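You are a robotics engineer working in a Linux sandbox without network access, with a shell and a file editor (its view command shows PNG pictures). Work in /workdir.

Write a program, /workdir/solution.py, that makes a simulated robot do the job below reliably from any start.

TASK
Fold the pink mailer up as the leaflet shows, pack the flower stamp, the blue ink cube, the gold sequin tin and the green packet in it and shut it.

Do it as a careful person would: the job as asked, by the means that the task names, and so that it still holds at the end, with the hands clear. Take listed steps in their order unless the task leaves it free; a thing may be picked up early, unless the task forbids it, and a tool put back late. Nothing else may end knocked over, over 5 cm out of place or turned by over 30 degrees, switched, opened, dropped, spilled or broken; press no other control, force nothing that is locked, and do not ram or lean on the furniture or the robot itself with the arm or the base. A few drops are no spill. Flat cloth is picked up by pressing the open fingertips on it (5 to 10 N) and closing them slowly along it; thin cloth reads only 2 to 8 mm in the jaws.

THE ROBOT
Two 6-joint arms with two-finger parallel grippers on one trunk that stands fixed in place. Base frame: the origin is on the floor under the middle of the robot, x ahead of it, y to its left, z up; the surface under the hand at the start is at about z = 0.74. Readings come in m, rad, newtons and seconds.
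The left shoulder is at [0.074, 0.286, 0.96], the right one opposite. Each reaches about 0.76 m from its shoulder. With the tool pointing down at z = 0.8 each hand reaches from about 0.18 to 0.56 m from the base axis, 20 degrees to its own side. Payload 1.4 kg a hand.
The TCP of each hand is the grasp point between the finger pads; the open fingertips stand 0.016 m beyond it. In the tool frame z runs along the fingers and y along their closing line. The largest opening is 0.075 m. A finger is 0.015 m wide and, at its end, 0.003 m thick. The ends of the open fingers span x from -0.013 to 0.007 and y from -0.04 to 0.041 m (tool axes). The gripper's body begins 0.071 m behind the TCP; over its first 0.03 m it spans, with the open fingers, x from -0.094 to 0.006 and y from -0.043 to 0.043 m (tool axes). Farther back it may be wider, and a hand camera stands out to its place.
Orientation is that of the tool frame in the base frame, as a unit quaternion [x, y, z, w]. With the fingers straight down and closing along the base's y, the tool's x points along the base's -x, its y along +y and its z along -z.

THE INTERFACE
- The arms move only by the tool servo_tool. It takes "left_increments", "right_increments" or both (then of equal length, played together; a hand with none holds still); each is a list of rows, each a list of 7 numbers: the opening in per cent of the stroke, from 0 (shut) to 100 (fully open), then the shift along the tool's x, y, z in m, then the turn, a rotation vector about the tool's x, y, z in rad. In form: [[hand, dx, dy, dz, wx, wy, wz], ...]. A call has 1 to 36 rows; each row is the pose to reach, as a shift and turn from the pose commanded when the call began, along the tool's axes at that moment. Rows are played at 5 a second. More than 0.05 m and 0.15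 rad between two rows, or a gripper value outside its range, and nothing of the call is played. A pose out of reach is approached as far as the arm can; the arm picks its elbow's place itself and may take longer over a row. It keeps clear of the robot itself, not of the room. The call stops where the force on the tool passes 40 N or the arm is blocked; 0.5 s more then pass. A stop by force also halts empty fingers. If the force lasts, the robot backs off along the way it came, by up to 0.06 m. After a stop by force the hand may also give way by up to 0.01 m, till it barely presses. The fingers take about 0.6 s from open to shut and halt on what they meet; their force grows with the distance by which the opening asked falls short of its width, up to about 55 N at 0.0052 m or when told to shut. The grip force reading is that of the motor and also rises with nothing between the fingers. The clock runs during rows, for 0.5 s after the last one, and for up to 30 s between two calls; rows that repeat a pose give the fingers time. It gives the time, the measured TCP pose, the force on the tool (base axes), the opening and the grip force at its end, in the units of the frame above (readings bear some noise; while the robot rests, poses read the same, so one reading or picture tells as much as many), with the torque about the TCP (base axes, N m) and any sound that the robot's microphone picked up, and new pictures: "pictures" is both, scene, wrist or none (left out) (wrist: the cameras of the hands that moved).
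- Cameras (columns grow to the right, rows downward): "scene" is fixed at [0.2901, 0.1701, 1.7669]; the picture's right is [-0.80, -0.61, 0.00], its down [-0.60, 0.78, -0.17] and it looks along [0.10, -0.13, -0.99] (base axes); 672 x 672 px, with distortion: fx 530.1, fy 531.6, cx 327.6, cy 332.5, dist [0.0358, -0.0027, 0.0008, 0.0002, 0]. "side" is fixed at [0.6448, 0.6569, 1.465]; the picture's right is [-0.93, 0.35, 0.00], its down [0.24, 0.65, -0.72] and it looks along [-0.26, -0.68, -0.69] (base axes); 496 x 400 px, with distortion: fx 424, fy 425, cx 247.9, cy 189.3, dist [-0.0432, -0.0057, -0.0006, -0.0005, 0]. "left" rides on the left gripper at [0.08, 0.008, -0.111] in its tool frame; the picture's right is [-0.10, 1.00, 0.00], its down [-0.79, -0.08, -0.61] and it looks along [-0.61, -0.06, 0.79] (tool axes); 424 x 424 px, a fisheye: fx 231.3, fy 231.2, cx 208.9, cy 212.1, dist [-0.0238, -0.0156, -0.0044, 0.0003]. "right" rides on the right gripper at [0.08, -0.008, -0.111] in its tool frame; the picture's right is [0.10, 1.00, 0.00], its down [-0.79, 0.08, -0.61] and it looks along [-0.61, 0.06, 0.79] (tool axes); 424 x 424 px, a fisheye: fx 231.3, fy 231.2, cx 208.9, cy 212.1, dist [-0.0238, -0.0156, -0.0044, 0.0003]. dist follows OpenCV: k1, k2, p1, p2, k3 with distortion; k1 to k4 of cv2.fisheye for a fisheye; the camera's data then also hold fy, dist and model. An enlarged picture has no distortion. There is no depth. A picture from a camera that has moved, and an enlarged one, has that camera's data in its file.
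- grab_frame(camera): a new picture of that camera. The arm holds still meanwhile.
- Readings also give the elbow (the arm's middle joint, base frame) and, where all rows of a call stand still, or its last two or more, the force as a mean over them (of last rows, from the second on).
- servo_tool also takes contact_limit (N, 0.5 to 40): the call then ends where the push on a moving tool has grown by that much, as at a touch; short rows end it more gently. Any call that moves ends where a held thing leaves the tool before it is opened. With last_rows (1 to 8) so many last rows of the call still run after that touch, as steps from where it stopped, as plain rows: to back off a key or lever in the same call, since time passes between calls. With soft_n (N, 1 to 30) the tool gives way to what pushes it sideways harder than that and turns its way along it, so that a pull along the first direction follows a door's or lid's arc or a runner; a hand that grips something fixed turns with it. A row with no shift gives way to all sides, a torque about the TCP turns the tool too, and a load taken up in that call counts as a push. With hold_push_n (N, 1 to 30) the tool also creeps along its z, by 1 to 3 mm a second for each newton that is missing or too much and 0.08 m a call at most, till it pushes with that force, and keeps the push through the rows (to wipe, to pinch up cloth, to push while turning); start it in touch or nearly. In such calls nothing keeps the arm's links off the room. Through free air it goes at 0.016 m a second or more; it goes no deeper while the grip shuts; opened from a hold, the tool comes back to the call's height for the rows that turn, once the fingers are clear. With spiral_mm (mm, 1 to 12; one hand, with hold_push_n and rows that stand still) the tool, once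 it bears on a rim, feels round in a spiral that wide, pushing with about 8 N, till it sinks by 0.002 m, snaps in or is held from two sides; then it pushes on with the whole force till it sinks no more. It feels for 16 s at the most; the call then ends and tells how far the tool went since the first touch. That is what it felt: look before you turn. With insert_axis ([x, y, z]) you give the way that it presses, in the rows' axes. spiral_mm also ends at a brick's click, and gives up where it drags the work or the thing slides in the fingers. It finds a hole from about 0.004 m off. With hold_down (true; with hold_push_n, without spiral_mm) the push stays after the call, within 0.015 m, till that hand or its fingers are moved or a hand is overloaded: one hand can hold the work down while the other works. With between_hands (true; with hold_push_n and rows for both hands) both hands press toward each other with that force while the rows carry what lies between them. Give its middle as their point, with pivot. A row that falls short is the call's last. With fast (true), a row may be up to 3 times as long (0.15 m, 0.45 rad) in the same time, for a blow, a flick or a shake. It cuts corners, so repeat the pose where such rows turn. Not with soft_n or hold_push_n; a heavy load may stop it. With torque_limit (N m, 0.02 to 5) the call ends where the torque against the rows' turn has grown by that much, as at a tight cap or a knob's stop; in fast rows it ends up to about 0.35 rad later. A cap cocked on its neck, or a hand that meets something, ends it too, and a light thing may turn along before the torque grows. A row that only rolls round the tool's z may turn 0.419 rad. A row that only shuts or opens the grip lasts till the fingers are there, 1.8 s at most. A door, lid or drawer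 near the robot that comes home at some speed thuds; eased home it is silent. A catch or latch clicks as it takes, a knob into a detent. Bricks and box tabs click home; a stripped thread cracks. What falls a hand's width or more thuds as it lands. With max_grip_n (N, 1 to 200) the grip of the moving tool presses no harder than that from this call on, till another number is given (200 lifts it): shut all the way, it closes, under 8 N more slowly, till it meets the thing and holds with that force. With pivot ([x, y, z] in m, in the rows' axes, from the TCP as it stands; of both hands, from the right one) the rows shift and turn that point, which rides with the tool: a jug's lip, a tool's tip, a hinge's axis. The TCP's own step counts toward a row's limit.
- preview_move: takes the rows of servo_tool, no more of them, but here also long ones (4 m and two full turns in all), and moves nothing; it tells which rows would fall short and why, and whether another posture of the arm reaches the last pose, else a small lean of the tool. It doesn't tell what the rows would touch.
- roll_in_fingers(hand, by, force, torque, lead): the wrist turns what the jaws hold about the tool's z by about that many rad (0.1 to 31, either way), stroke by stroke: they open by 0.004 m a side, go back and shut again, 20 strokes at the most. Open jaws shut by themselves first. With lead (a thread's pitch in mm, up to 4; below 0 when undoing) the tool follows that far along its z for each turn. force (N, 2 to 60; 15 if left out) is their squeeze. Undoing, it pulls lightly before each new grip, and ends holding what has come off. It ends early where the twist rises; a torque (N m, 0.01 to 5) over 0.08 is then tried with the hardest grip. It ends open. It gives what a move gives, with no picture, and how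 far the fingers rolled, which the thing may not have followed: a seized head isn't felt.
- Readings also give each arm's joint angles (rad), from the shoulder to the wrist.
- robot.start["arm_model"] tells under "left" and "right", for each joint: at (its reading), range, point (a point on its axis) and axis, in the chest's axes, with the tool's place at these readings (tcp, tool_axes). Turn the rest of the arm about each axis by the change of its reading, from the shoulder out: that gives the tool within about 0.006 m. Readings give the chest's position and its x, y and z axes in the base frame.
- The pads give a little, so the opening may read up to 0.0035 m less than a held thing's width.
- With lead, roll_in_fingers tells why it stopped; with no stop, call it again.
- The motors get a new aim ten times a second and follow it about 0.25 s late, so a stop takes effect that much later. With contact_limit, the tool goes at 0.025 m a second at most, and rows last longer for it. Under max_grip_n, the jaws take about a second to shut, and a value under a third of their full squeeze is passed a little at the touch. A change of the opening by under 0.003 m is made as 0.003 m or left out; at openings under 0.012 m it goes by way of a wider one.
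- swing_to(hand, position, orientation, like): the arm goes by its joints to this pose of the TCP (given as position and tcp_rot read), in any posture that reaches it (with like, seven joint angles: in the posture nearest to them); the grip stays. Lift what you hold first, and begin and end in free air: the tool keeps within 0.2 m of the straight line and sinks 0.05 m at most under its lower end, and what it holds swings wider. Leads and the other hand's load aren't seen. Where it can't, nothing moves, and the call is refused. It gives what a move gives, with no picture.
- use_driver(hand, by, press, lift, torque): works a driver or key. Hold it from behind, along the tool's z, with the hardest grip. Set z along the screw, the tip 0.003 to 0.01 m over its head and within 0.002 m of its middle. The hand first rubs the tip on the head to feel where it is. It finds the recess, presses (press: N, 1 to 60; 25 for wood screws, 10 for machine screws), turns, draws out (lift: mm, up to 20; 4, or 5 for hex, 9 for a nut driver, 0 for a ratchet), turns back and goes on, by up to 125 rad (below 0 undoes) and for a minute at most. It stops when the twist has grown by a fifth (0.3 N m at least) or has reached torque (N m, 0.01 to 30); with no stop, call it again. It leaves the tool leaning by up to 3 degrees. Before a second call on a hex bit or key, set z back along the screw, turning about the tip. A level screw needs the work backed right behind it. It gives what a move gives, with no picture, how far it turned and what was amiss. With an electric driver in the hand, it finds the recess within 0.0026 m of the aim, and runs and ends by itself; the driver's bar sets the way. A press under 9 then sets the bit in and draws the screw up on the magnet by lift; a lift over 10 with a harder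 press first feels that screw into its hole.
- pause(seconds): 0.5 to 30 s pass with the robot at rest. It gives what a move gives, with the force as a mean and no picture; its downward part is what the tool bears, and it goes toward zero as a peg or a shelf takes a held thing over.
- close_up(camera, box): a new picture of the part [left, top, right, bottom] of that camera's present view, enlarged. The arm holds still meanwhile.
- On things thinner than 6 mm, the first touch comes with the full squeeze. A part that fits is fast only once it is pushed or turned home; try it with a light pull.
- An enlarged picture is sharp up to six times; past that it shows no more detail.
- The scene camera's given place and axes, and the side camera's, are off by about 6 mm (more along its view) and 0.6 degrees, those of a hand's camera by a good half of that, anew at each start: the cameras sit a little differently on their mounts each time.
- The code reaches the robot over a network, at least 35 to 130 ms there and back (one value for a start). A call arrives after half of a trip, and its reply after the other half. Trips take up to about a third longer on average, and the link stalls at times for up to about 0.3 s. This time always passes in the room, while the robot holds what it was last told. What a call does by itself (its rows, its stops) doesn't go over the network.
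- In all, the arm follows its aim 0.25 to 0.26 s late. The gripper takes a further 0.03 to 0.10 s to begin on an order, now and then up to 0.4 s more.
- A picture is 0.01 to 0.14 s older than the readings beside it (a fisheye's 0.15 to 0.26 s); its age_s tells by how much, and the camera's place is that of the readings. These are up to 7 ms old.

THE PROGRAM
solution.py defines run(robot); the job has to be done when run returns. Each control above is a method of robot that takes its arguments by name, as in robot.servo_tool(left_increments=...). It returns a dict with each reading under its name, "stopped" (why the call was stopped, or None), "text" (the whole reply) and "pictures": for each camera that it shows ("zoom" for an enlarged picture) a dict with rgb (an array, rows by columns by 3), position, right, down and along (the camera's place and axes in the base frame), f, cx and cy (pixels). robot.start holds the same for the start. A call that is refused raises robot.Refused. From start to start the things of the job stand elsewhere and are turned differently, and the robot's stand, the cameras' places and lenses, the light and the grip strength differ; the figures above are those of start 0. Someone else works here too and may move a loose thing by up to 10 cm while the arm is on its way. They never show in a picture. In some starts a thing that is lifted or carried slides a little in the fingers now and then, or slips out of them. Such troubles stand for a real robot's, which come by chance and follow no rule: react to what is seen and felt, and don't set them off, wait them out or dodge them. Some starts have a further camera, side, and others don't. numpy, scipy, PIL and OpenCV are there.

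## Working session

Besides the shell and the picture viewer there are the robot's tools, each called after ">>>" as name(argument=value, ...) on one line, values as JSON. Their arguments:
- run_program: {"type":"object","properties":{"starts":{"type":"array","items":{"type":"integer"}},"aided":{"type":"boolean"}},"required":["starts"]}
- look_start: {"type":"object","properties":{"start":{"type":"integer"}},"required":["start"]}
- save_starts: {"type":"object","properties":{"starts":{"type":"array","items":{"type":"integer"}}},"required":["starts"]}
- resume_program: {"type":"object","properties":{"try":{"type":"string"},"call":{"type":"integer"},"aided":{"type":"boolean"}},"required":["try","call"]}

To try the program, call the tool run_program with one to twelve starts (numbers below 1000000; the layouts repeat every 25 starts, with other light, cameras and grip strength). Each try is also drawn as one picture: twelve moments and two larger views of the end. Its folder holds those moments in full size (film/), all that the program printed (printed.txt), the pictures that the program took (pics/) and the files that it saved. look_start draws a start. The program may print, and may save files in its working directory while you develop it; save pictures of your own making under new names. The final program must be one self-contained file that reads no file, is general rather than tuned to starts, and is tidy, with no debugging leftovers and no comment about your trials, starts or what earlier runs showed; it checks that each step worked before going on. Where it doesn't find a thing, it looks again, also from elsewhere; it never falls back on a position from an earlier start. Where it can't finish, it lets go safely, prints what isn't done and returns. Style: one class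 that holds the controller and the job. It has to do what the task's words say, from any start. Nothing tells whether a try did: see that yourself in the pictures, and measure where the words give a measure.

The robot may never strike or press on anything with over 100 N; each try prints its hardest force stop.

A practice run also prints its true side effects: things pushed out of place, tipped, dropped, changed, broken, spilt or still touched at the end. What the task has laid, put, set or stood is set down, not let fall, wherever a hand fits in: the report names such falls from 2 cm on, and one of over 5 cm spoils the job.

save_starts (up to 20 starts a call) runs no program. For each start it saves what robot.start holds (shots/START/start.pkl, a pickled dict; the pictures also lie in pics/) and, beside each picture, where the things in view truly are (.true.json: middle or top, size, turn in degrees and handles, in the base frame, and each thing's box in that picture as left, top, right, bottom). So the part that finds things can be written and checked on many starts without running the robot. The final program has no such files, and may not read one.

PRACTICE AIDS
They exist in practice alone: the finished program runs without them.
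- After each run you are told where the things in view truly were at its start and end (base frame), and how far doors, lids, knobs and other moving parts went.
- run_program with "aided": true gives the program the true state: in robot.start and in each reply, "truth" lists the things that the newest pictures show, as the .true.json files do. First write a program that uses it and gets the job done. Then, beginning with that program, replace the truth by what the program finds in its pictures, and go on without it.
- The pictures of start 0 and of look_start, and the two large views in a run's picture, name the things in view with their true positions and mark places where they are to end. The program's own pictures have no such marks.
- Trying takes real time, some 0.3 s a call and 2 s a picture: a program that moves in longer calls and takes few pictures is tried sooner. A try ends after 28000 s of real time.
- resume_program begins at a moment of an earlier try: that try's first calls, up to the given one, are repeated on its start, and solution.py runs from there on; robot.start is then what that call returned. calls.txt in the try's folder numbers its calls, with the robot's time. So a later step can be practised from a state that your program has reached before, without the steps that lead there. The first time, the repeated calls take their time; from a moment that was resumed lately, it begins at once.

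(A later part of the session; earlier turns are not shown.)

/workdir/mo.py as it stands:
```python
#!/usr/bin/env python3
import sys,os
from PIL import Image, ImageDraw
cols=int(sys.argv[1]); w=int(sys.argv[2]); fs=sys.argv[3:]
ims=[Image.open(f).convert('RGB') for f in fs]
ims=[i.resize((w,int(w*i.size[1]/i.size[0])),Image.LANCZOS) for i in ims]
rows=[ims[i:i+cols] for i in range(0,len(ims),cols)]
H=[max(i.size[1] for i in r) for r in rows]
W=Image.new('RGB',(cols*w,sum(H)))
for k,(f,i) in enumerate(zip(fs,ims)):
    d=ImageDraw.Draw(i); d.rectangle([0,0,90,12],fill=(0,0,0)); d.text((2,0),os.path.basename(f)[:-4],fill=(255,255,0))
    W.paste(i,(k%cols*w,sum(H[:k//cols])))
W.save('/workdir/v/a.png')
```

```bash
cd /workdir && cat dev/lg.py; grep -n "==\|see \|look[0-9]\|STOP\|Error\|heard" runs/101_start7/log.txt | awk -F: '$1>0' | sed -n '/== 13/,$p' | cut -c1-220 | head -50
```

```text
import sys,re
# lg.py run from-step [to-step] : compact log
L=open(f'/workdir/runs/{sys.argv[1]}/log.txt').read().split('\n'); a=int(sys.argv[2]); b=int(sys.argv[3]) if len(sys.argv)>3 else a
keep=sys.argv[4].split(',') if len(sys.argv)>4 else None
cur=-1; out=[]
for l in L:
    m=re.match(r'== (\d+)',l)
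    if m: cur=int(m[1])
    if not a<=cur<=b: continue
    if re.match(r' *[~^]|  File|    [a-z]|line \d|Traceback|     all',l) or not l.strip(): continue
    l=re.sub(r'\s+',' ',l).replace('[ ','[').replace(' ]',']'); l=re.sub(r'(-?\d+\.\d*)(?=[ \]])',lambda m:f'{float(m[1]):.0f}' if abs(float(m[1]))>=1.5 or not l.startswith(' see') and not l.startswith(' look') else m[1],l)
    l=re.sub(r' t=\d+| q=\[.*?\]','',l) if l.startswith('#') else l
    if l.startswith(' true'):
        if keep: l=' '+' '.join(w for w in l.split(' ') if w.split('=')[0] in keep)+' '+l[l.find('['):]
        out[-1]+=' |'+l; continue
    if re.match(r'#\d+ (rest|rise|withdraw) ',l): out.append('#skip'); continue
    out.append(l)
print('\n'.join(l for l in out if not l.startswith('#skip')))
318:== 13 packing the green packet @320 t=516.0 real=759
319:   see green packet #321 scene 0.86 [ 485. -231.  749.] 5 d=[6. 6.] dyaw=1 foot=0.749 tilt=0 age=0 0.3s
322:   see green packet #324 right 0.84 [ 487. -233.  749.] 5 d=[8. 4.] dyaw=1 foot=0.749 tilt=0 age=0 0.3s
340:    raise RuntimeError(f"the {grip.hand} hand does not hold the good")
341:RuntimeError: the right hand does not hold the good
351:  look20 #339 share=0.85 box=[407.7  65.    7.7] d=[ 7.7  4.  -0.3] tilt=0.0 
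353:   see green packet #340 scene none (1) ([0.467, -0.267, 0.767], 90, 0)
354:   see green packet #340 scene none (18) ([0.467, -0.267, 0.767], 90, 0)
355:   see green packet #341 right none (1) ([0.467, -0.267, 0.767], 90, 0)
356:   see green packet #341 right none (18) ([0.467, -0.267, 0.767], 90, 0)
357:   see green packet #342 left none (1) ([0.467, -0.267, 0.767], 90, 0)
358:   see green packet #342 left none (18) ([0.467, -0.267, 0.767], 90, 0)
363:   see green packet #345 scene none (1) ([0.467, -0.267, 0.767], 90, 0)
364:   see green packet #345 scene none (18) ([0.467, -0.267, 0.767], 90, 0)
365:   see green packet #346 right none (1) ([0.467, -0.267, 0.767], 90, 0)
366:   see green packet #346 right none (18) ([0.467, -0.267, 0.767], 90, 0)
367:   see green packet #347 left none (1) ([0.467, -0.267, 0.767], 90, 0)
368:   see green packet #347 left none (18) ([0.467, -0.267, 0.767], 90, 0)
373:   see green packet #350 scene none (1) ([0.467, -0.267, 0.767], 90, 0)
374:   see green packet #350 scene none (18) ([0.467, -0.267, 0.767], 90, 0)
375:   see green packet #351 right none (1) ([0.467, -0.267, 0.767], 90, 0)
376:   see green packet #351 right none (18) ([0.467, -0.267, 0.767], 90, 0)
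377:   see green packet #352 left none (1) ([0.467, -0.267, 0.767], 90, 0)
378:   see green packet #352 left none (18) ([0.467, -0.267, 0.767], 90, 0)
387:    raise RuntimeError(f"the {' and the '.join(names)} cannot be seen")
388:RuntimeError: the green packet cannot be seen
398:  look21 #363 share=0.85 box=[407.8  64.5   7.6] d=[ 7.8  3.5 -0.4] tilt=0.0 
400:   see green packet #364 scene none (1) ([0.467, -0.267, 0.767], 90, 0)
401:   see green packet #364 scene none (18) ([0.467, -0.267, 0.767], 90, 0)
402:   see green packet #365 right none (1) ([0.467, -0.267, 0.767], 90, 0)
403:   see green packet #365 right none (18) ([0.467, -0.267, 0.767], 90, 0)
404:   see green packet #366 left none (1) ([0.467, -0.267, 0.767], 90, 0)
405:   see green packet #366 left none (18) ([0.467, -0.267, 0.767], 90, 0)
410:   see green packet #369 scene none (1) ([0.467, -0.267, 0.767], 90, 0)
411:   see green packet #369 scene none (18) ([0.467, -0.267, 0.767], 90, 0)
412:   see green packet #370 right none (1) ([0.467, -0.267, 0.767], 90, 0)
413:   see green packet #370 right none (18) ([0.467, -0.267, 0.767], 90, 0)
414:   see green packet #371 left none (1) ([0.467, -0.267, 0.767], 90, 0)
415:   see green packet #371 left none (18) ([0.467, -0.267, 0.767], 90, 0)
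420:   see green packet #374 scene none (1) ([0.467, -0.267, 0.767], 90, 0)
421:   see green packet #374 scene none (18) ([0.467, -0.267, 0.767], 90, 0)
422:   see green packet #375 right none (1) ([0.467, -0.267, 0.767], 90, 0)
423:   see green packet #375 right none (18) ([0.467, -0.267, 0.767], 90, 0)
424:   see green packet #376 left none (1) ([0.467, -0.267, 0.767], 90, 0)
425:   see green packet #376 left none (18) ([0.467, -0.267, 0.767], 90, 0)
434:    raise RuntimeError(f"the {' and the '.join(names)} cannot be seen")
435:RuntimeError: the green packet cannot be seen
445:  look22 #387 share=0.84 box=[407.9  64.7   7.6] d=[ 7.9  3.7 -0.4] tilt=0.0 
447:   see green packet #388 scene none (1) ([0.467, -0.267, 0.767], 90, 0)
448:   see green packet #388 scene none (18) ([0.467, -0.267, 0.767], 90, 0)
```

```bash
cd /workdir && for s in 11 16; do echo START $s; grep -n "==\|see \|look[0-9]\|STOP\|Error\|heard" runs/101_start$s/log.txt | sed -n '/== 9/,$p' | cut -c1-200 | head -70; done
```

```text
START 11
269:== 9 bringing the box near @267 t=453.3 real=693
279:  look16 #278 share=0.88 box=[405.5  59.9   8.1] d=[2.5 0.9 0.1] tilt=0.0 lid=-26
281:== 10 packing the flower stamp @278 t=472.4 real=716
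282:   see flower stamp #279 scene none (1) ([0.339, 0.538, 0.748], 0, 0)
283:   see flower stamp #279 scene none (18) ([0.339, 0.538, 0.748], 0, 0)
284:   see flower stamp #280 right none (1) ([0.339, 0.538, 0.748], 0, 0)
285:   see flower stamp #280 right none (18) ([0.339, 0.538, 0.748], 0, 0)
286:   see flower stamp #281 left none (1) ([0.339, 0.538, 0.748], 0, 0)
287:   see flower stamp #281 left none (18) ([0.339, 0.538, 0.748], 0, 0)
292:   see flower stamp #284 scene none (1) ([0.339, 0.538, 0.748], 0, 0)
293:   see flower stamp #284 scene none (18) ([0.339, 0.538, 0.748], 0, 0)
294:   see flower stamp #285 right none (1) ([0.339, 0.538, 0.748], 0, 0)
295:   see flower stamp #285 right none (18) ([0.339, 0.538, 0.748], 0, 0)
296:   see flower stamp #286 left 0.89 [341. 540. 740.] 40 d=[2. 2.] dyaw=-1 foot=0.74 tilt=0 age=0 0.4s
299:   see flower stamp #289 left 0.83 [339. 538. 740.] 40 d=[0. 0.] dyaw=-1 foot=0.74 tilt=0 age=0 0.3s
306:  look17 #298 share=0.87 box=[405.4  60.5   8.1] d=[2.4 1.5 0.1] tilt=0.0 
319:   see flower stamp #309 scene 0.76 [435.3  99.3 743. ] 10 d=[2.3 1.3] dyaw=2 foot=0.743 tilt=0 age=0 0.5s
320:== 11 packing the blue ink cube @309 t=519.8 real=769
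321:   see blue ink cube #310 scene 0.92 [643. -29. 749.] 65 d=[2. 2.] dyaw=0 foot=0.749 tilt=0 age=0 0.3s
324:   see blue ink cube #313 right 0.91 [652. -18. 749.] 65 d=[11. 13.] dyaw=0 foot=0.749 tilt=0 age=0 0.3s
331:  look18 #322 share=0.83 box=[473.7  51.8  44.4] d=[ 2.7  0.8 -0.6] tilt=0.0 
344:   see blue ink cube #333 scene 0.78 [514.2  44.7 743. ] 45 d=[1.2 1.7] dyaw=1 foot=0.743 tilt=0 age=0 0.3s
345:== 12 packing the gold sequin tin @333 t=555.9 real=811
346:   see gold sequin tin #334 scene 0.79 [622. -98. 749.] 0 d=[1. 3.] dyaw=17 foot=0.749 tilt=0 age=0 0.3s
349:   see gold sequin tin #337 right 0.80 [632. -92. 749.] 5 d=[11.  9.] dyaw=22 foot=0.749 tilt=0 age=0 0.3s
356:  look19 #346 share=0.87 box=[475.8  53.4  45. ] d=[ 2.8  1.4 -0. ] tilt=0.0 
369:   see gold sequin tin #357 scene none (1) ([0.425, 0.053, 0.751], 0, 0)
370:   see gold sequin tin #357 scene none (18) ([0.425, 0.053, 0.751], 0, 0)
371:   see gold sequin tin #358 right none (1) ([0.425, 0.053, 0.751], 0, 0)
372:   see gold sequin tin #358 right none (18) ([0.425, 0.053, 0.751], 0, 0)
373:   see gold sequin tin #359 left none (1) ([0.425, 0.053, 0.751], 0, 0)
374:   see gold sequin tin #359 left none (18) ([0.425, 0.053, 0.751], 0, 0)
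379:   see gold sequin tin #362 scene none (1) ([0.425, 0.053, 0.751], 0, 0)
380:   see gold sequin tin #362 scene none (18) ([0.425, 0.053, 0.751], 0, 0)
381:   see gold sequin tin #363 right none (1) ([0.425, 0.053, 0.751], 0, 0)
382:   see gold sequin tin #363 right none (18) ([0.425, 0.053, 0.751], 0, 0)
383:   see gold sequin tin #364 left none (1) ([0.425, 0.053, 0.751], 0, 0)
384:   see gold sequin tin #364 left none (18) ([0.425, 0.053, 0.751], 0, 0)
389:   see gold sequin tin #367 scene none (1) ([0.425, 0.053, 0.751], 0, 0)
390:   see gold sequin tin #367 scene none (18) ([0.425, 0.053, 0.751], 0, 0)
391:   see gold sequin tin #368 right none (1) ([0.425, 0.053, 0.751], 0, 0)
392:   see gold sequin tin #368 right none (18) ([0.425, 0.053, 0.751], 0, 0)
393:   see gold sequin tin #369 left none (1) ([0.425, 0.053, 0.751], 0, 0)
394:   see gold sequin tin #369 left none (18) ([0.425, 0.053, 0.751], 0, 0)
395:== 13 packing the green packet @369 t=605.4 real=871
396:   see green packet #370 scene 0.86 [ 602. -168.  749.] 165 d=[1. 2.] dyaw=-2 foot=0.749 tilt=0 age=0 0.3s
399:   see green packet #373 right 0.84 [ 604. -169.  749.] 165 d=[3. 1.] dyaw=-2 foot=0.749 tilt=0 age=0 0.3s
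406:  look20 #382 share=0.86 box=[476.6  52.9  45.1] d=[2.6 0.9 0.1] tilt=0.0 
419:   see green packet #393 scene 0.80 [487.8  20.  743. ] 45 d=[1.8 2. ] dyaw=0 foot=0.743 tilt=21 age=0 0.3s
420:== 14 the right wing @393 t=643.0 real=910
432:    raise RuntimeError(f"a place is out of the {hand} hand's reach")
433:RuntimeError: a place is out of the right hand's reach
443:  look21 #404 share=0.89 box=[475.8  53.1  44.8] d=[ 1.8  1.1 -0.2] tilt=0.0 lid=-28 RW=-2
456:    raise RuntimeError(f"a place is out of the {hand} hand's reach")
457:RuntimeError: a place is out of the right hand's reach
467:  look22 #415 share=0.89 box=[475.8  53.3  44.8] d=[ 1.8  1.3 -0.2] tilt=0.0 lid=-28 RW=-3
480:    raise RuntimeError(f"a place is out of the {hand} hand's reach")
481:RuntimeError: a place is out of the right hand's reach
491:  look23 #426 share=0.89 box=[475.7  53.1  44.9] d=[ 1.7  1.1 -0.1] tilt=0.0 lid=-28 RW=-2
504:    raise RuntimeError(f"a place is out of the {hand} hand's reach")
505:RuntimeError: a place is out of the right hand's reach
START 16
269:== 9 bringing the box near @267 t=453.7 real=758
279:  look16 #278 share=0.92 box=[405.7  62.8   7.9] d=[-9.3 -4.2 -0.1] tilt=0.0 lid=-29 RT=90/82
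281:== 10 packing the flower stamp @278 t=472.9 real=778
282:   see flower stamp #279 scene none (1) ([0.539, -0.148, 0.757], 0, 0)
283:   see flower stamp #279 scene none (18) ([0.539, -0.148, 0.757], 0, 0)
284:   see flower stamp #280 right 0.81 [ 526. -154.  749.] 160 d=[-13.  -6.] dyaw=-1 foot=0.749 tilt=0 age=0 0.6s
287:   see flower stamp #283 right 0.78 [ 525. -152.  749.] 160 d=[-14.  -4.] dyaw=-1 foot=0.749 tilt=0 age=0 0.5s
294:  look17 #292 share=0.90 box=[406.1  62.6   7.8] d=[-8.9 -4.4 -0.2] tilt=0.0 RT=90/82 RI=90/98
307:   see flower stamp #303 scene 0.85 [433.2 103.2 743. ] 5 d=[-9.8 -2.8] dyaw=-3 foot=0.743 tilt=0 age=0 0.6s
308:== 11 packing the blue ink cube @303 t=510.7 real=820
309:   see blue ink cube #304 scene 0.87 [559. -86. 749.] 60 d=[-11.  -4.] dyaw=3 foot=0.749 tilt=0 age=0 0.3s
312:   see blue ink cube #307 right 0.87 [558. -86. 749.] 55 d=[-12.  -4.] dyaw=-2 foot=0.749 tilt=0 age=0 0.3s
319:  look18 #316 share=0.90 box=[410.7  66.7  11.9] d=[-9.3 -4.3 -0.1] tilt=0.0 RT=90/82 RI=90/98
332:   see blue ink cube #327 scene none (1) ([0.465, 0.047, 0.751], 0, 0)
333:   see blue ink cube #327 scene none (18) ([0.465, 0.047, 0.751], 0, 0)
334:   see blue ink cube #328 right none (1) ([0.465, 0.047, 0.751], 0, 0)
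335:   see blue ink cube #328 right none (18) ([0.465, 0.047, 0.751], 0, 0)
336:   see blue ink cube #329 left none (1) ([0.465, 0.047, 0.751], 0, 0)
337:   see blue ink cube #329 left none (18) ([0.465, 0.047, 0.751], 0, 0)
342:   see blue ink cube #332 scene none (1) ([0.465, 0.047, 0.751], 0, 0)
343:   see blue ink cube #332 scene none (18) ([0.465, 0.047, 0.751], 0, 0)
344:   see blue ink cube #333 right none (1) ([0.465, 0.047, 0.751], 0, 0)
345:   see blue ink cube #333 right none (18) ([0.465, 0.047, 0.751], 0, 0)
346:   see blue ink cube #334 left none (1) ([0.465, 0.047, 0.751], 0, 0)
347:   see blue ink cube #334 left none (18) ([0.465, 0.047, 0.751], 0, 0)
352:   see blue ink cube #337 scene 0.51 [455.   43.8 743. ] 10 d=[-10.   -3.2] dyaw=-3 foot=0.743 tilt=0 age=0 0.3s
353:== 12 packing the gold sequin tin @337 t=559.8 real=879
354:   see gold sequin tin #338 scene none (1) ([0.602, -0.015, 0.757], 0, 0)
355:   see gold sequin tin #338 scene none (18) ([0.602, -0.015, 0.757], 0, 0)
356:   see gold sequin tin #339 right none (1) ([0.602, -0.015, 0.757], 0, 0)
357:   see gold sequin tin #339 right none (18) ([0.602, -0.015, 0.757], 0, 0)
358:   see gold sequin tin #340 left none (1) ([0.602, -0.015, 0.757], 0, 0)
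359:   see gold sequin tin #340 left none (18) ([0.602, -0.015, 0.757], 0, 0)
364:   see gold sequin tin #343 scene none (1) ([0.602, -0.015, 0.757], 0, 0)
365:   see gold sequin tin #343 scene none (18) ([0.602, -0.015, 0.757], 0, 0)
366:   see gold sequin tin #344 right none (1) ([0.602, -0.015, 0.757], 0, 0)
367:   see gold sequin tin #344 right none (18) ([0.602, -0.015, 0.757], 0, 0)
368:   see gold sequin tin #345 left none (1) ([0.602, -0.015, 0.757], 0, 0)
369:   see gold sequin tin #345 left none (18) ([0.602, -0.015, 0.757], 0, 0)
374:   see gold sequin tin #348 scene none (1) ([0.602, -0.015, 0.757], 0, 0)
375:   see gold sequin tin #348 scene none (18) ([0.602, -0.015, 0.757], 0, 0)
376:   see gold sequin tin #349 right none (1) ([0.602, -0.015, 0.757], 0, 0)
377:   see gold sequin tin #349 right none (18) ([0.602, -0.015, 0.757], 0, 0)
378:   see gold sequin tin #350 left none (1) ([0.602, -0.015, 0.757], 0, 0)
379:   see gold sequin tin #350 left none (18) ([0.602, -0.015, 0.757], 0, 0)
388:    raise RuntimeError(f"the {' and the '.join(names)} cannot be seen")
389:RuntimeError: the gold sequin tin cannot be seen
399:  look19 #361 share=0.89 box=[412.9  67.5  12.6] d=[-10.1  -3.5  -0.4] tilt=0.0 RT=90/82 RI=90/98
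401:   see gold sequin tin #362 scene none (1) ([0.602, -0.015, 0.757], 0, 0)
402:   see gold sequin tin #362 scene none (18) ([0.602, -0.015, 0.757], 0, 0)
403:   see gold sequin tin #363 right 0.84 [590. -21. 749.] 5 d=[-12.  -6.] dyaw=30 foot=0.749 tilt=0 age=0 0.3s
406:   see gold sequin tin #366 right 0.75 [616.  16. 749.] 0 d=[14. 31.] dyaw=25 foot=0.749 tilt=0 age=0 0.3s
409:   see gold sequin tin #369 right 0.77 [597. -16. 749.] 5 d=[-5. -1.] dyaw=30 foot=0.749 tilt=0 age=0 0.3s
412:   see gold sequin tin #372 right 0.78 [599. -12. 749.] 0 d=[-3.  3.] dyaw=25 foot=0.749 tilt=0 age=0 0.6s
419:  look20 #381 share=0.89 box=[442.7  69.   33. ] d=[-10.3  -4.    0. ] tilt=0.0 RT=90/82 RI=90/98
432:   see gold sequin tin #392 scene 0.52 [396.3  79.9 743. ] 0 d=[-7.7 -2.1] dyaw=-18 foot=0.743 tilt=0 age=0 0.3s
433:== 13 packing the green packet @392 t=637.4 real=972
434:   see green packet #393 scene none (1) ([0.351, 0.545, 0.748], 0, 0)
435:   see green packet #393 scene none (18) ([0.351, 0.545, 0.748], 0, 0)
436:   see green packet #394 right none (1) ([0.351, 0.545, 0.748], 0, 0)
437:   see green packet #394 right none (18) ([0.351, 0.545, 0.748], 0, 0)
438:   see green packet #395 left none (1) ([0.351, 0.545, 0.748], 0, 0)
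439:   see green packet #395 left none (18) ([0.351, 0.545, 0.748], 0, 0)
444:   see green packet #398 scene none (1) ([0.351, 0.545, 0.748], 0, 0)
445:   see green packet #398 scene none (18) ([0.351, 0.545, 0.748], 0, 0)
446:   see green packet #399 right none (1) ([0.351, 0.545, 0.748], 0, 0)
447:   see green packet #399 right none (18) ([0.351, 0.545, 0.748], 0, 0)
448:   see green packet #400 left 0.89 [342. 542. 740.] 40 d=[-9. -3.] dyaw=-1 foot=0.74 tilt=0 age=0 0.3s
451:   see green packet #403 left 0.84 [345. 541. 740.] 40 d=[-6. -4.] dyaw=-1 foot=0.74 tilt=0 age=0 0.3s
458:  look21 #412 share=0.89 box=[441.8  69.9  33. ] d=[-11.2  -3.1  -0. ] tilt=0.0 RT=90/82 RI=90/98
```

```bash
cd /workdir && python3 dev/lg.py 101_start11 11 11 | cut -c1-200; python3 dev/lg.py 101_start16 11 12 | grep -v none | cut -c1-200; python3 dev/lg.py 101_start7 13 13 | grep -v none | head -20 | cut -c1-200; ls runs/101_start11/pics | sed -n '1,400p' | tr '\n' ' ' | cut -c1-100
```

```text
== 11 packing the blue ink cube @309 t=520 real=769
 see blue ink cube #310 scene 0.92 [643 -29 749] 65 d=[2 2] dyaw=0 foot=0.749 tilt=0 age=0 0.3s
#312 approach r tip=[220 -121 114] err=[-2 1 -2] rot=0 F=[1 -0 1] gap=60
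 see blue ink cube #313 right 0.91 [652 -18 749] 65 d=[11 13] dyaw=0 foot=0.749 tilt=0 age=0 0.3s
#315 approach r tip=[232 -112 118] err=[-1 0 -2] rot=0 F=[1 -1 -0] gap=67
#316 pick r tip=[234 -111 20] err=[0 1 4] rot=0 F=[-3 -1 2] gap=67
#317 pick r tip=[235 -110 20] err=[2 3 4] rot=1 F=[0 0 3] gap=36
#318 pick r tip=[233 -111 44] err=[-0 1 -2] rot=0 F=[3 1 -1] gap=36
#319 put_in r tip=[-27 -199 43] err=[-2 1 -2] rot=0 F=[1 -0 -1] gap=36
 look18 #322 share=0.83 box=[474 52 44] d=[3 0.8 -0.6] tilt=0.0 
#323 put_in r tip=[26 -33 98] err=[0 1 1] rot=0 F=[-2 0 1] gap=36
#324 put_in r tip=[27 -32 36] err=[1 2 0] rot=0 F=[-0 0 1] gap=36
#325 set_down r tip=[35 -33 21] err=[-1 1 -0] rot=0 F=[-2 0 -0] gap=36
#326 set_down r tip=[35 -33 15] err=[-1 1 1] rot=0 F=[0 1 -0] gap=36
#327 set_down r tip=[36 -34 12] err=[-0 0 2] rot=0 F=[0 0 1] gap=36
#328 set_down r tip=[39 -34 12] err=[3 0 5] rot=1 F=[-2 -0 3] gap=36
#329 set_down r tip=[38 -34 12] err=[2 0 5] rot=1 F=[1 -1 0] gap=45
#331 put_in r tip=[-25 -97 112] err=[-0 3 -3] rot=0 F=[2 -0 -0] gap=45
 see blue ink cube #333 scene 0.78 [514 45 743] 45 d=[1.2 2] dyaw=1 foot=0.743 tilt=0 age=0 0.3s
== 11 packing the blue ink cube @303 t=511 real=820
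 see blue ink cube #304 scene 0.87 [559 -86 749] 60 d=[-11 -4] dyaw=3 foot=0.749 tilt=0 age=0 0.3s
#306 approach r tip=[131 -167 120] err=[0 1 0] rot=0 F=[0 -0 1] gap=56
 see blue ink cube #307 right 0.87 [558 -86 749] 55 d=[-12 -4] dyaw=-2 foot=0.749 tilt=0 age=0 0.3s
#309 approach r tip=[130 -168 118] err=[-0 0 -2] rot=0 F=[1 -0 0] gap=56
#310 pick r tip=[131 -168 16] err=[1 0 1] rot=0 F=[-0 -0 0] gap=56
#311 pick r tip=[130 -167 16] err=[0 1 0] rot=0 F=[0 -0 -0] gap=36
#312 pick r tip=[130 -167 43] err=[-0 0 -2] rot=0 F=[0 -0 -1] gap=36
#313 put_in r tip=[-26 -200 43] err=[-1 -0 -2] rot=0 F=[0 0 0] gap=36
 look18 #316 share=0.90 box=[411 67 12] d=[-9 -4 -0.1] tilt=0.0 RT=90/82 RI=90/98
#317 put_in r tip=[26 -32 98] err=[0 2 0] rot=0 F=[-1 -0 0] gap=36
#318 put_in r tip=[26 -33 36] err=[-0 1 0] rot=0 F=[-0 -1 1] gap=36
#319 set_down r tip=[35 -34 21] err=[-1 -0 -1] rot=0 F=[-1 -0 -0] gap=36
#320 set_down r tip=[35 -33 14] err=[-1 1 -0] rot=0 F=[-1 -1 0] gap=36
#321 set_down r tip=[36 -34 11] err=[0 -0 1] rot=0 F=[-0 0 1] gap=36
#322 set_down r tip=[39 -33 10] err=[3 1 3] rot=1 F=[-2 -1 4] gap=36
#323 set_down r tip=[37 -33 7] err=[1 1 1] rot=0 F=[-1 -0 1] gap=45
#325 put_in r tip=[-25 -100 112] err=[-0 0 -2] rot=0 F=[1 2 -0] gap=45
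#331 find l tip=[-38 349 240] err=[2 -0 0] rot=0 F=[2 -1 -0] gap=75
#331 find r tip=[-210 -360 239] err=[-0 1 -1] rot=0 F=[1 1 0] gap=72
#336 find l tip=[117 314 200] err=[-0 -2 0] rot=0 F=[-2 0 -1] gap=75
#336 find r tip=[-28 -420 199] err=[0 0 -1] rot=0 F=[2 -1 0] gap=72
 see blue ink cube #337 scene 0.51 [455 44 743] 10 d=[-10 -3] dyaw=-3 foot=0.743 tilt=0 age=0 0.3s
== 12 packing the gold sequin tin @337 t=560 real=879
#342 find l tip=[-39 348 240] err=[1 -1 -0] rot=0 F=[0 1 0] gap=75
#342 find r tip=[-209 -361 239] err=[0 1 -1] rot=0 F=[-1 1 -1] gap=72
#347 find l tip=[118 316 201] err=[1 -0 1] rot=0 F=[-2 -0 -1] gap=75
#347 find r tip=[-27 -420 199] err=[1 0 -1] rot=0 F=[2 -0 0] gap=72
RuntimeError: the gold sequin tin cannot be seen
#351 release l tip=[118 316 201] err=[1 -0 1] rot=0 F=[-2 -0 0] gap=75
#355 release r tip=[-27 -419 199] err=[1 1 -1] rot=0 F=[1 -1 -0] gap=72
 look19 #361 share=0.89 box=[413 68 13] d=[-10 -4 -0.4] tilt=0.0 RT=90/82 RI=90/98
 see gold sequin tin #363 right 0.84 [590 -21 749] 5 d=[-12 -6] dyaw=30 foot=0.749 tilt=0 age=0 0.3s
#365 approach r tip=[156 -125 119] err=[2 -0 -0] rot=1 F=[-3 -1 -2] gap=65
 see gold sequin tin #366 right 0.75 [616 16 749] 0 d=[14 31] dyaw=25 foot=0.749 tilt=0 age=0 0.3s
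#368 approach r tip=[187 -94 119] err=[0 1 -1] rot=0 F=[2 -0 -0] gap=65
 see gold sequin tin #369 right 0.77 [597 -16 749] 5 d=[-5 -1.] dyaw=30 foot=0.749 tilt=0 age=0 0.3s
#371 approach r tip=[162 -121 124] err=[1 1 0] rot=0 F=[-4 -0 0] gap=65
 see gold sequin tin #372 right 0.78 [599 -12 749] 0 d=[-3 3] dyaw=25 foot=0.749 tilt=0 age=0 0.6s
#374 approach r tip=[165 -117 120] err=[1 1 1] rot=0 F=[-2 -0 0] gap=65
#375 pick r tip=[164 -117 15] err=[-0 1 -0] rot=0 F=[0 1 -0] gap=65
#376 pick r tip=[165 -117 16] err=[0 1 -0] rot=0 F=[-1 -0 0] gap=44
#377 pick r tip=[163 -118 43] err=[-1 1 -3] rot=0 F=[-0 -0 -1] gap=44
#378 put_in r tip=[-26 -200 44] err=[-1 0 -1] rot=0 F=[0 -1 -0] gap=44
 look20 #381 share=0.89 box=[443 69 33] d=[-10 -4 0.] tilt=0.0 RT=90/82 RI=90/98
#382 put_in r tip=[-14 36 98] err=[1 2 0] rot=0 F=[3 1 -0] gap=44
#383 put_in r tip=[-16 36 37] err=[-1 2 1] rot=0 F=[-1 -0 0] gap=44
#384 set_down r tip=[-27 34 20] err=[-2 0 -2] rot=0 F=[-0 0 0] gap=44
#385 set_down r tip=[-25 35 16] err=[0 1 1] rot=0 F=[0 -0 1] gap=44
#386 set_down r tip=[-27 35 12] err=[-2 1 3] rot=0 F=[-1 0 5] gap=44
#387 set_down r tip=[-27 34 9] err=[-2 0 2] rot=0 F=[-1 -0 5] gap=44
#388 set_down r tip=[-26 36 8] err=[-1 2 2] rot=0 F=[-1 -0 1] gap=55
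#390 put_in r tip=[-26 -100 114] err=[-1 0 -1] rot=0 F=[2 1 0] gap=55
 see gold sequin tin #392 scene 0.52 [396 80 743] 0 d=[-8 -2] dyaw=-18 foot=0.743 tilt=0 age=0 0.3s
== 13 packing the green packet @320 t=516 real=759
 see green packet #321 scene 0.86 [485 -231 749] 5 d=[6 6] dyaw=1 foot=0.749 tilt=0 age=0 0.3s
#323 approach r tip=[36 -303 90] err=[-0 -0 0] rot=0 F=[-1 0 0] gap=75
 see green packet #324 right 0.84 [487 -233 749] 5 d=[8 4] dyaw=1 foot=0.749 tilt=0 age=0 0.3s
#326 approach r tip=[37 -305 90] err=[-1 0 0] rot=0 F=[-0 1 -1] gap=75
#327 pick r tip=[37 -306 23] err=[-1 -1 10] rot=0 F=[-2 3 18] gap=75
#328 pick r tip=[39 -308 17] err=[1 -2 4] rot=1 F=[-1 0 1] gap=0
RuntimeError: the right hand does not hold the good
#329 release l tip=[0 200 129] err=[0 -1 -1] rot=0 F=[-1 -0 0] gap=75
#333 release r tip=[38 -306 15] err=[-1 -1 2] rot=1 F=[-0 0 1] gap=32
 look20 #339 share=0.85 box=[408 65 8] d=[8 4 -0.3] tilt=0.0 
#344 find l tip=[-61 345 240] err=[1 -1 -0] rot=0 F=[-1 -0 -0] gap=75
#344 find r tip=[-180 -375 241] err=[-0 -0 1] rot=0 F=[-1 -0 -1] gap=75
#349 find l tip=[97 325 200] err=[1 -0 0] rot=0 F=[-1 -0 -1] gap=75
#349 find r tip=[5 -421 199] err=[-1 -2 -1] rot=0 F=[-2 0 -0] gap=75
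RuntimeError: the green packet cannot be seen
#353 release l tip=[97 326 200] err=[1 0 -0] rot=0 F=[-0 -0 -0] gap=75
#357 release r tip=[6 -421 200] err=[-0 -2 -0] rot=0 F=[-1 -1 -1] gap=75
 look21 #363 share=0.85 box=[408 64 8] d=[8 4 -0.4] tilt=0.0 
#368 find l tip=[-61 347 240] err=[2 -0 -0] rot=0 F=[-1 -0 -1] gap=75
000_left.json 000_left.png 000_right.json 000_right.png 000_scene.json 000_scene.png 000_side.json 0
```

View /workdir/runs/101_start11/film.png

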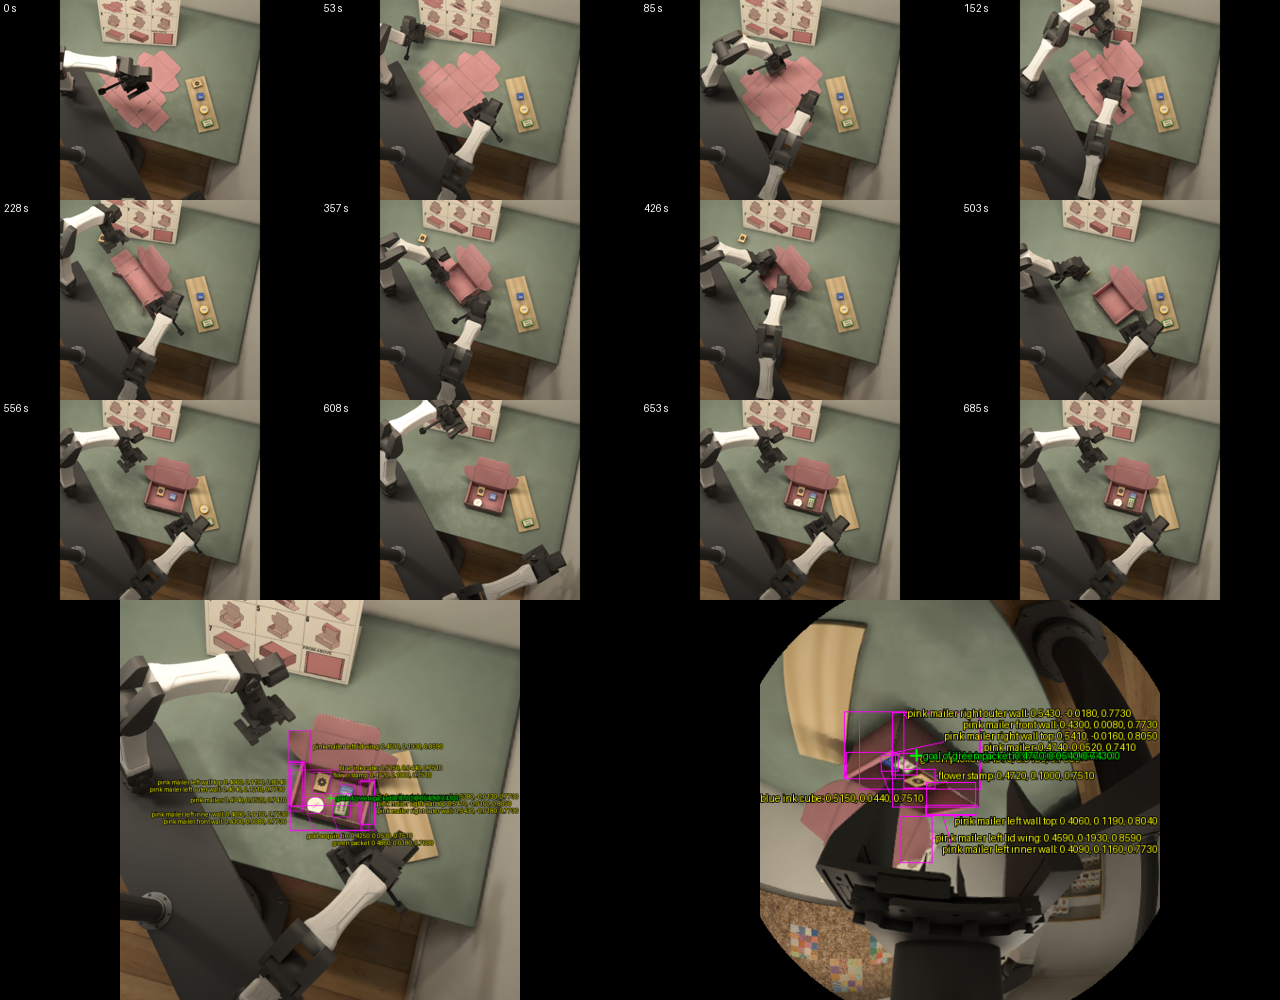

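```bash
cd /workdir && python3 dev/lg.py 101_start9 11 11 | cut -c1-170 | head -40; python3 dev/lg.py 101_start13 11 11 | cut -c1-170 | head -42; python3 dev/lg.py 101_start5 14 14 | cut -c1-170; grep -h "heard\|STOP" runs/101_start*/log.txt | grep -v click | head
```

```text
== 11 packing the blue ink cube @275 t=442 real=734
 see blue ink cube #276 scene none (1) ([0.469, -0.265, 0.757], 0, 0)
 see blue ink cube #276 scene none (18) ([0.469, -0.265, 0.757], 0, 0)
 see blue ink cube #277 right none (1) ([0.469, -0.265, 0.757], 0, 0)
 see blue ink cube #277 right none (18) ([0.469, -0.265, 0.757], 0, 0)
 see blue ink cube #278 left none (1) ([0.469, -0.265, 0.757], 0, 0)
 see blue ink cube #278 left none (18) ([0.469, -0.265, 0.757], 0, 0)
#280 find l tip=[-58 344 240] err=[-1 -0 0] rot=0 F=[-1 0 -1] gap=75
#280 find r tip=[-172 -377 239] err=[1 0 -1] rot=0 F=[0 0 0] gap=75
 see blue ink cube #281 scene 0.90 [460 -262 749] 25 d=[-9 3] dyaw=-1 foot=0.749 tilt=0 age=0 0.3s
#283 approach r tip=[16 -333 114] err=[2 0 -1] rot=0 F=[0 -0 0] gap=56
 see blue ink cube #284 right 0.86 [459 -262 749] 25 d=[-10 3] dyaw=-1 foot=0.749 tilt=0 age=0 0.3s
#286 approach r tip=[15 -333 113] err=[1 -0 -2] rot=0 F=[1 0 0] gap=56
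#287 pick r tip=[11 -333 16] err=[-2 0 0] rot=0 F=[0 -1 1] gap=56
#288 pick r tip=[12 -333 16] err=[-2 -0 0] rot=0 F=[-1 -0 0] gap=0
RuntimeError: the right hand does not hold the good
#289 release l tip=[0 199 130] err=[2 -1 -0] rot=0 F=[1 0 -0] gap=75
#293 release r tip=[12 -332 16] err=[-2 1 0] rot=0 F=[0 -1 -0] gap=32
 look18 #299 share=0.84 box=[408 70 7] d=[-12 0.8 0.2] tilt=0.0 
 see blue ink cube #300 scene none (1) ([0.434, -0.3, 0.757], 0, 0)
 see blue ink cube #300 scene none (18) ([0.434, -0.3, 0.757], 0, 0)
 see blue ink cube #301 right none (1) ([0.434, -0.3, 0.757], 0, 0)
 see blue ink cube #301 right none (18) ([0.434, -0.3, 0.757], 0, 0)
 see blue ink cube #302 left none (1) ([0.434, -0.3, 0.757], 0, 0)
 see blue ink cube #302 left none (18) ([0.434, -0.3, 0.757], 0, 0)
#304 find l tip=[-66 340 238] err=[-0 -1 -2] rot=0 F=[0 -0 0] gap=75
#304 find r tip=[-177 -382 239] err=[-0 -1 -1] rot=0 F=[-0 -0 -0] gap=75
 see blue ink cube #305 scene 0.89 [426 -298 749] 20 d=[-8 2] dyaw=2 foot=0.749 tilt=0 age=0 0.8s
#307 approach r tip=[-28 -366 118] err=[-0 1 2] rot=0 F=[0 0 1] gap=56
 see blue ink cube #308 right 0.86 [422 -299 749] 20 d=[-12 1.] dyaw=2 foot=0.749 tilt=0 age=0 0.5s
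#310 approach r tip=[-32 -366 115] err=[-1 1 -0] rot=0 F=[1 1 0] gap=56
#311 pick r tip=[-33 -367 16] err=[-1 1 1] rot=0 F=[-0 0 0] gap=56
#312 pick r tip=[-32 -366 16] err=[-0 1 1] rot=0 F=[1 -0 -0] gap=35
#313 pick r tip=[-35 -366 45] err=[-3 2 -1] rot=0 F=[1 0 -0] gap=35
#314 put_in r tip=[-26 -230 46] err=[-1 0 1] rot=0 F=[0 -1 0] gap=35
 look19 #317 share=0.85 box=[408 69 7] d=[-12 0.1 0.1] tilt=0.0 
#318 put_in r tip=[26 -34 99] err=[0 0 2] rot=0 F=[-2 -2 -0] gap=35
#319 put_in r tip=[22 -33 37] err=[-4 1 2] rot=0 F=[-1 -1 1] gap=35
#320 set_down r tip=[36 -34 22] err=[-0 0 1] rot=0 F=[-1 -1 -0] gap=35
#321 set_down r tip=[35 -34 16] err=[-1 -0 2] rot=0 F=[-0 0 0] gap=35
== 11 packing the blue ink cube @285 t=473 real=714
 see blue ink cube #286 scene none (1) ([0.402, -0.231, 0.757], 0, 0)
 see blue ink cube #286 scene none (18) ([0.402, -0.231, 0.757], 0, 0)
 see blue ink cube #287 right none (1) ([0.402, -0.231, 0.757], 0, 0)
 see blue ink cube #287 right none (18) ([0.402, -0.231, 0.757], 0, 0)
 see blue ink cube #288 left none (1) ([0.402, -0.231, 0.757], 0, 0)
 see blue ink cube #288 left none (18) ([0.402, -0.231, 0.757], 0, 0)
#290 find l tip=[-54 347 240] err=[1 -2 -0] rot=0 F=[-1 -0 -0] gap=75
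#290 find r tip=[-175 -371 238] err=[-0 1 -2] rot=0 F=[0 0 -1] gap=75
 see blue ink cube #291 scene 0.92 [400 -229 749] 80 d=[-2 2] dyaw=0 foot=0.749 tilt=0 age=0 0.6s
#293 approach r tip=[-42 -288 115] err=[0 0 -0] rot=0 F=[-0 0 1] gap=56
 see blue ink cube #294 right 0.89 [396 -227 749] 85 d=[-6 4] dyaw=5 foot=0.749 tilt=0 age=0 0.5s
#296 approach r tip=[-46 -286 113] err=[-1 -1 -2] rot=0 F=[-0 0 -0] gap=56
#297 pick r tip=[-47 -286 14] err=[-2 -1 -1] rot=0 F=[-1 0 1] gap=56
#298 pick r tip=[-47 -285 14] err=[-1 -0 -1] rot=0 F=[0 1 -1] gap=36
#299 pick r tip=[-46 -285 44] err=[-0 -0 -2] rot=0 F=[1 0 -1] gap=36
#300 put_in r tip=[-26 -230 46] err=[-1 -0 1] rot=0 F=[-1 -0 0] gap=36
 look18 #303 share=0.94 box=[404 63 8] d=[-2 2 -0.1] tilt=0.0 
 STOP 304 stopped in row 9 (right hand): the held thing left the tool; the commanded pose is now the measured one
#305 put_in r tip=[25 -34 99] err=[-1 0 1] rot=0 F=[-1 -0 0] gap=0
RuntimeError: the right hand does not hold the good
#306 release l tip=[-3 199 132] err=[-1 -1 2] rot=0 F=[1 0 -1] gap=75
#310 release r tip=[26 -33 98] err=[-0 1 0] rot=0 F=[-1 -1 -0] gap=32
 look19 #317 share=0.91 box=[404 63 8] d=[-2 2 -0.1] tilt=0.0 
 see blue ink cube #318 scene none (1) ([0.406, -0.081, 0.748], 0, 0)
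 see blue ink cube #318 scene 0.86 [403 -79 740] 15 d=[-3 2] dyaw=2 foot=0.74 tilt=0 age=0 1.2s
#320 approach r tip=[-21 -140 107] err=[0 0 1] rot=0 F=[0 0 0] gap=56
 see blue ink cube #321 right 0.67 [403 -79 740] 15 d=[-3 2] dyaw=2 foot=0.74 tilt=0 age=0 0.3s
#323 approach r tip=[-21 -140 107] err=[0 0 1] rot=0 F=[-0 -1 1] gap=56
#324 pick r tip=[-20 -140 7] err=[0 0 1] rot=0 F=[-0 0 0] gap=56
#325 pick r tip=[-22 -139 6] err=[-1 1 -0] rot=0 F=[0 -0 0] gap=36
#326 pick r tip=[-21 -142 35] err=[0 -1 -1] rot=0 F=[1 1 -1] gap=36
#327 put_in r tip=[-26 -200 45] err=[-1 0 0] rot=0 F=[0 -0 0] gap=36
 look20 #330 share=0.92 box=[404 63 8] d=[-2 2 -0.1] tilt=0.0 
#331 put_in r tip=[27 -34 98] err=[1 -0 1] rot=0 F=[-2 -1 -1] gap=36
#332 put_in r tip=[24 -34 36] err=[-2 -0 1] rot=0 F=[1 -0 0] gap=36
#333 set_down r tip=[34 -35 23] err=[-2 -1 2] rot=0 F=[0 -0 0] gap=36
#334 set_down r tip=[34 -34 16] err=[-2 -0 2] rot=0 F=[0 1 -0] gap=36
#335 set_down r tip=[35 -34 11] err=[-1 -0 2] rot=0 F=[-0 -1 0] gap=36
#336 set_down r tip=[37 -33 10] err=[1 1 4] rot=0 F=[-0 -1 4] gap=36
#337 set_down r tip=[36 -32 11] err=[0 2 4] rot=1 F=[-0 0 1] gap=44
#339 put_in r tip=[-26 -100 112] err=[-1 -0 -3] rot=0 F=[1 1 -0] gap=44
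== 14 the right wing @352 t=574 real=881
#353 stand_on_side r tip=[1 -111 66] err=[1 -2 -1] rot=0 F=[-1 -0 0] gap=16
#354 stand_on_side r tip=[-0 -95 65] err=[-0 -2 -2] rot=0 F=[2 0 -0] gap=16
#355 lean r tip=[-1 -93 59] err=[-1 -0 0] rot=1 F=[1 -3 8] gap=16
#356 lean r tip=[-0 -93 58] err=[-0 -0 -1] rot=1 F=[-0 -2 13] gap=17
#357 lean r tip=[-0 -93 57] err=[-0 -0 -1] rot=1 F=[2 -5 16] gap=17
#358 hold_lid l tip=[109 43 157] err=[1 1 -0] rot=0 F=[-0 1 0] gap=62
#359 pinch l tip=[94 42 160] err=[-14 0 2] rot=5 F=[-3 2 3] gap=2
#360 fold_wing l tip=[49 41 168] err=[-2 -1 -1] rot=0 F=[-2 2 0] gap=2
#362 fold_wing r tip=[74 -124 137] err=[-0 -2 -3] rot=0 F=[2 -0 -0] gap=0
#363 fold_wing r tip=[56 -84 125] err=[20 -33 -11] rot=10 F=[0 -13 -1] gap=0
#365 fold_wing r tip=[17 -174 134] err=[1 -2 -0] rot=0 F=[-2 0 0] gap=0
#366 fold_wing l tip=[59 40 168] err=[-2 -2 -1] rot=0 F=[-3 1 -1] gap=2
#367 release l tip=[60 41 168] err=[-2 -1 -1] rot=0 F=[0 -0 0] gap=32
 look21 #372 share=0.87 box=[416 39 14] d=[6 -0.4 -0.6] tilt=0.0 lid=-1 LT=90/80 RW=45/45
RuntimeError: the right wing is not in
#373 release l tip=[26 217 130] err=[-1 -3 -0] rot=0 F=[0 0 -0] gap=75
#377 release r tip=[-38 -176 129] err=[1 -1 -1] rot=0 F=[1 -0 -1] gap=75
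 look22 #383 share=0.87 box=[417 39 14] d=[7 -0.3 -0.7] tilt=0.0 lid=-1 LT=90/80 RW=44/45
#384 hold_lid l tip=[62 43 168] err=[-1 1 -1] rot=0 F=[-0 0 0] gap=60
#385 pinch l tip=[63 43 166] err=[-1 1 -2] rot=0 F=[-1 -0 0] gap=2
#386 fold_wing l tip=[50 42 167] err=[-0 0 -2] rot=0 F=[1 -0 -0] gap=2
#387 fold_wing r tip=[74 -125 138] err=[-1 -3 -2] rot=0 F=[2 -1 -0] gap=0
#388 fold_wing r tip=[39 -52 137] err=[2 -1 1] rot=0 F=[-2 -2 0] gap=0
#390 fold_wing r tip=[16 -171 132] err=[0 0 -2] rot=0 F=[-2 0 0] gap=0
#391 fold_wing l tip=[62 43 167] err=[-0 1 -1] rot=0 F=[0 -0 -0] gap=2
#392 release l tip=[61 43 167] err=[-0 1 -1] rot=0 F=[0 -1 -1] gap=32
 look23 #397 share=0.83 box=[417 39 14] d=[7 -0.2 -0.8] tilt=0.0 lid=-1 LT=90/80 RW=97/91
   STOP 428 stopped in row 4 (left hand): the held thing left the tool; the commanded pose is now the measured one
   STOP 304 stopped in row 9 (right hand): the held thing left the tool; the commanded pose is now the measured one
   STOP 447 stopped in row 4 (left hand): the held thing left the tool; the commanded pose is now the measured one
   STOP 440 stopped in row 4 (left hand): the held thing left the tool; the commanded pose is now the measured one
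```

```bash
cd /workdir && ls runs/101_start11/pics/*.png | wc -l; ls runs/101_start11/pics/*.png | tail -62 | xargs -n1 basename | tr '\n' ' '; sed -n '305,325p' runs/101_start11/calls.txt | cut -c1-150
```

```text
125
211_right.png 215_scene.png 216_left.png 217_right.png 257_scene.png 258_left.png 259_right.png 263_scene.png 264_left.png 265_right.png 296_scene.png 297_left.png 298_right.png 307_scene.png 308_left.png 309_right.png 310_scene.png 311_right.png 312_left.png 315_scene.png 316_right.png 317_left.png 320_left.png 327_scene.png 328_left.png 329_right.png 340_scene.png 341_scene.png 344_right.png 351_scene.png 352_left.png 353_right.png 364_scene.png 365_scene.png 368_right.png 375_scene.png 376_left.png 377_right.png 388_scene.png 389_right.png 390_left.png 393_scene.png 394_right.png 395_left.png 398_scene.png 399_right.png 400_left.png 401_scene.png 404_right.png 411_scene.png 412_left.png 413_right.png 424_scene.png 433_scene.png 434_left.png 435_right.png 444_scene.png 445_left.png 446_right.png 455_scene.png 456_left.png 457_right.png 305 513.7 s servo_tool
306 515.3 s servo_tool
307 516.7 s servo_tool
308 519.8 s servo_tool
309 520.0 s grab_frame
310 520.4 s grab_frame
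311 521.6 s servo_tool
312 524.0 s servo_tool
313 524.1 s grab_frame
314 525.3 s servo_tool
315 527.2 s servo_tool
316 529.6 s servo_tool
317 533.7 s servo_tool
318 534.9 s servo_tool
319 537.9 s servo_tool
320 538.0 s grab_frame
321 538.1 s grab_frame
322 538.2 s grab_frame
323 542.6 s servo_tool
324 544.2 s servo_tool
325 545.7 s servo_tool
```

```bash
cd /workdir && python3 mo.py 3 500 runs/101_start11/pics/341_scene.png runs/101_start11/pics/344_right.png runs/101_start11/pics/351_scene.png runs/101_start11/pics/365_scene.png runs/101_start11/pics/368_right.png runs/101_start11/pics/404_right.png; cat runs/101_start11/pics/344_right.json; grep -n "^#31[1-9]" runs/101_start11/log.txt
```

```text
{"position": [0.5652, -0.1581, 0.8872], "right": [-0.8692, 0.4875, -0.0831], "down": [0.0096, 0.1847, 0.9828], "along": [0.4944, 0.8534, -0.1653], "f": 231.3, "cx": 208.9, "cy": 212.1, "fy": 231.2, "dist": [-0.0238, -0.0156, -0.0044, 0.0003], "model": "fisheye", "age_s": 0.184}322:#311 t=521.6 rest l tip=[  0.  200.6 129.8] err=[-0.7  0.3 -0.2] rot=0.2 F=[ 0.1 -0.5  0.8] gap=74.9 q=[ -2  15 111  56  60 -86]
323:#312 t=524.0 approach r tip=[ 220.2 -120.7  113.6] err=[-2.4  1.4 -1.8] rot=0.4 F=[ 0.7 -0.4  0.6] gap=60.2 q=[ 20  67  34  41  67 -29]
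325:#314 t=525.3 rest l tip=[  0.  200.6 129.8] err=[-0.7  0.3 -0.2] rot=0.2 F=[-0.3 -0.3  0.6] gap=74.9 q=[ -2  15 111  56  60 -86]
326:#315 t=527.2 approach r tip=[ 232.1 -112.1  117.9] err=[-1.   0.4 -1.8] rot=0.4 F=[ 0.7 -0.9 -0. ] gap=66.9 q=[ 21  68  33  38  72 -19]
327:#316 t=529.6 pick r tip=[ 233.6 -111.1   19.7] err=[0.5 1.4 4.1] rot=0.3 F=[-2.6 -1.2  1.7] gap=66.9 q=[ 22  73  46  20  72 -19]
328:#317 t=533.7 pick r tip=[ 235.4 -109.9   19.8] err=[2.2 2.6 4.2] rot=1.1 F=[0.2 0.1 2.9] gap=35.8 q=[ 22  73  47  19  72 -19]
329:#318 t=534.9 pick r tip=[ 232.6 -111.3   43.5] err=[-0.5  1.1 -2.1] rot=0.3 F=[ 3.1  0.8 -1.4] gap=35.8 q=[ 22  71  45  24  72 -19]
330:#319 t=537.9 put_in r tip=[ -27.1 -199.    43.2] err=[-2.1  1.  -1.8] rot=0.4 F=[ 0.9 -0.5 -1.1] gap=35.8 q=[ 29  18 138 -13 102  14]
```

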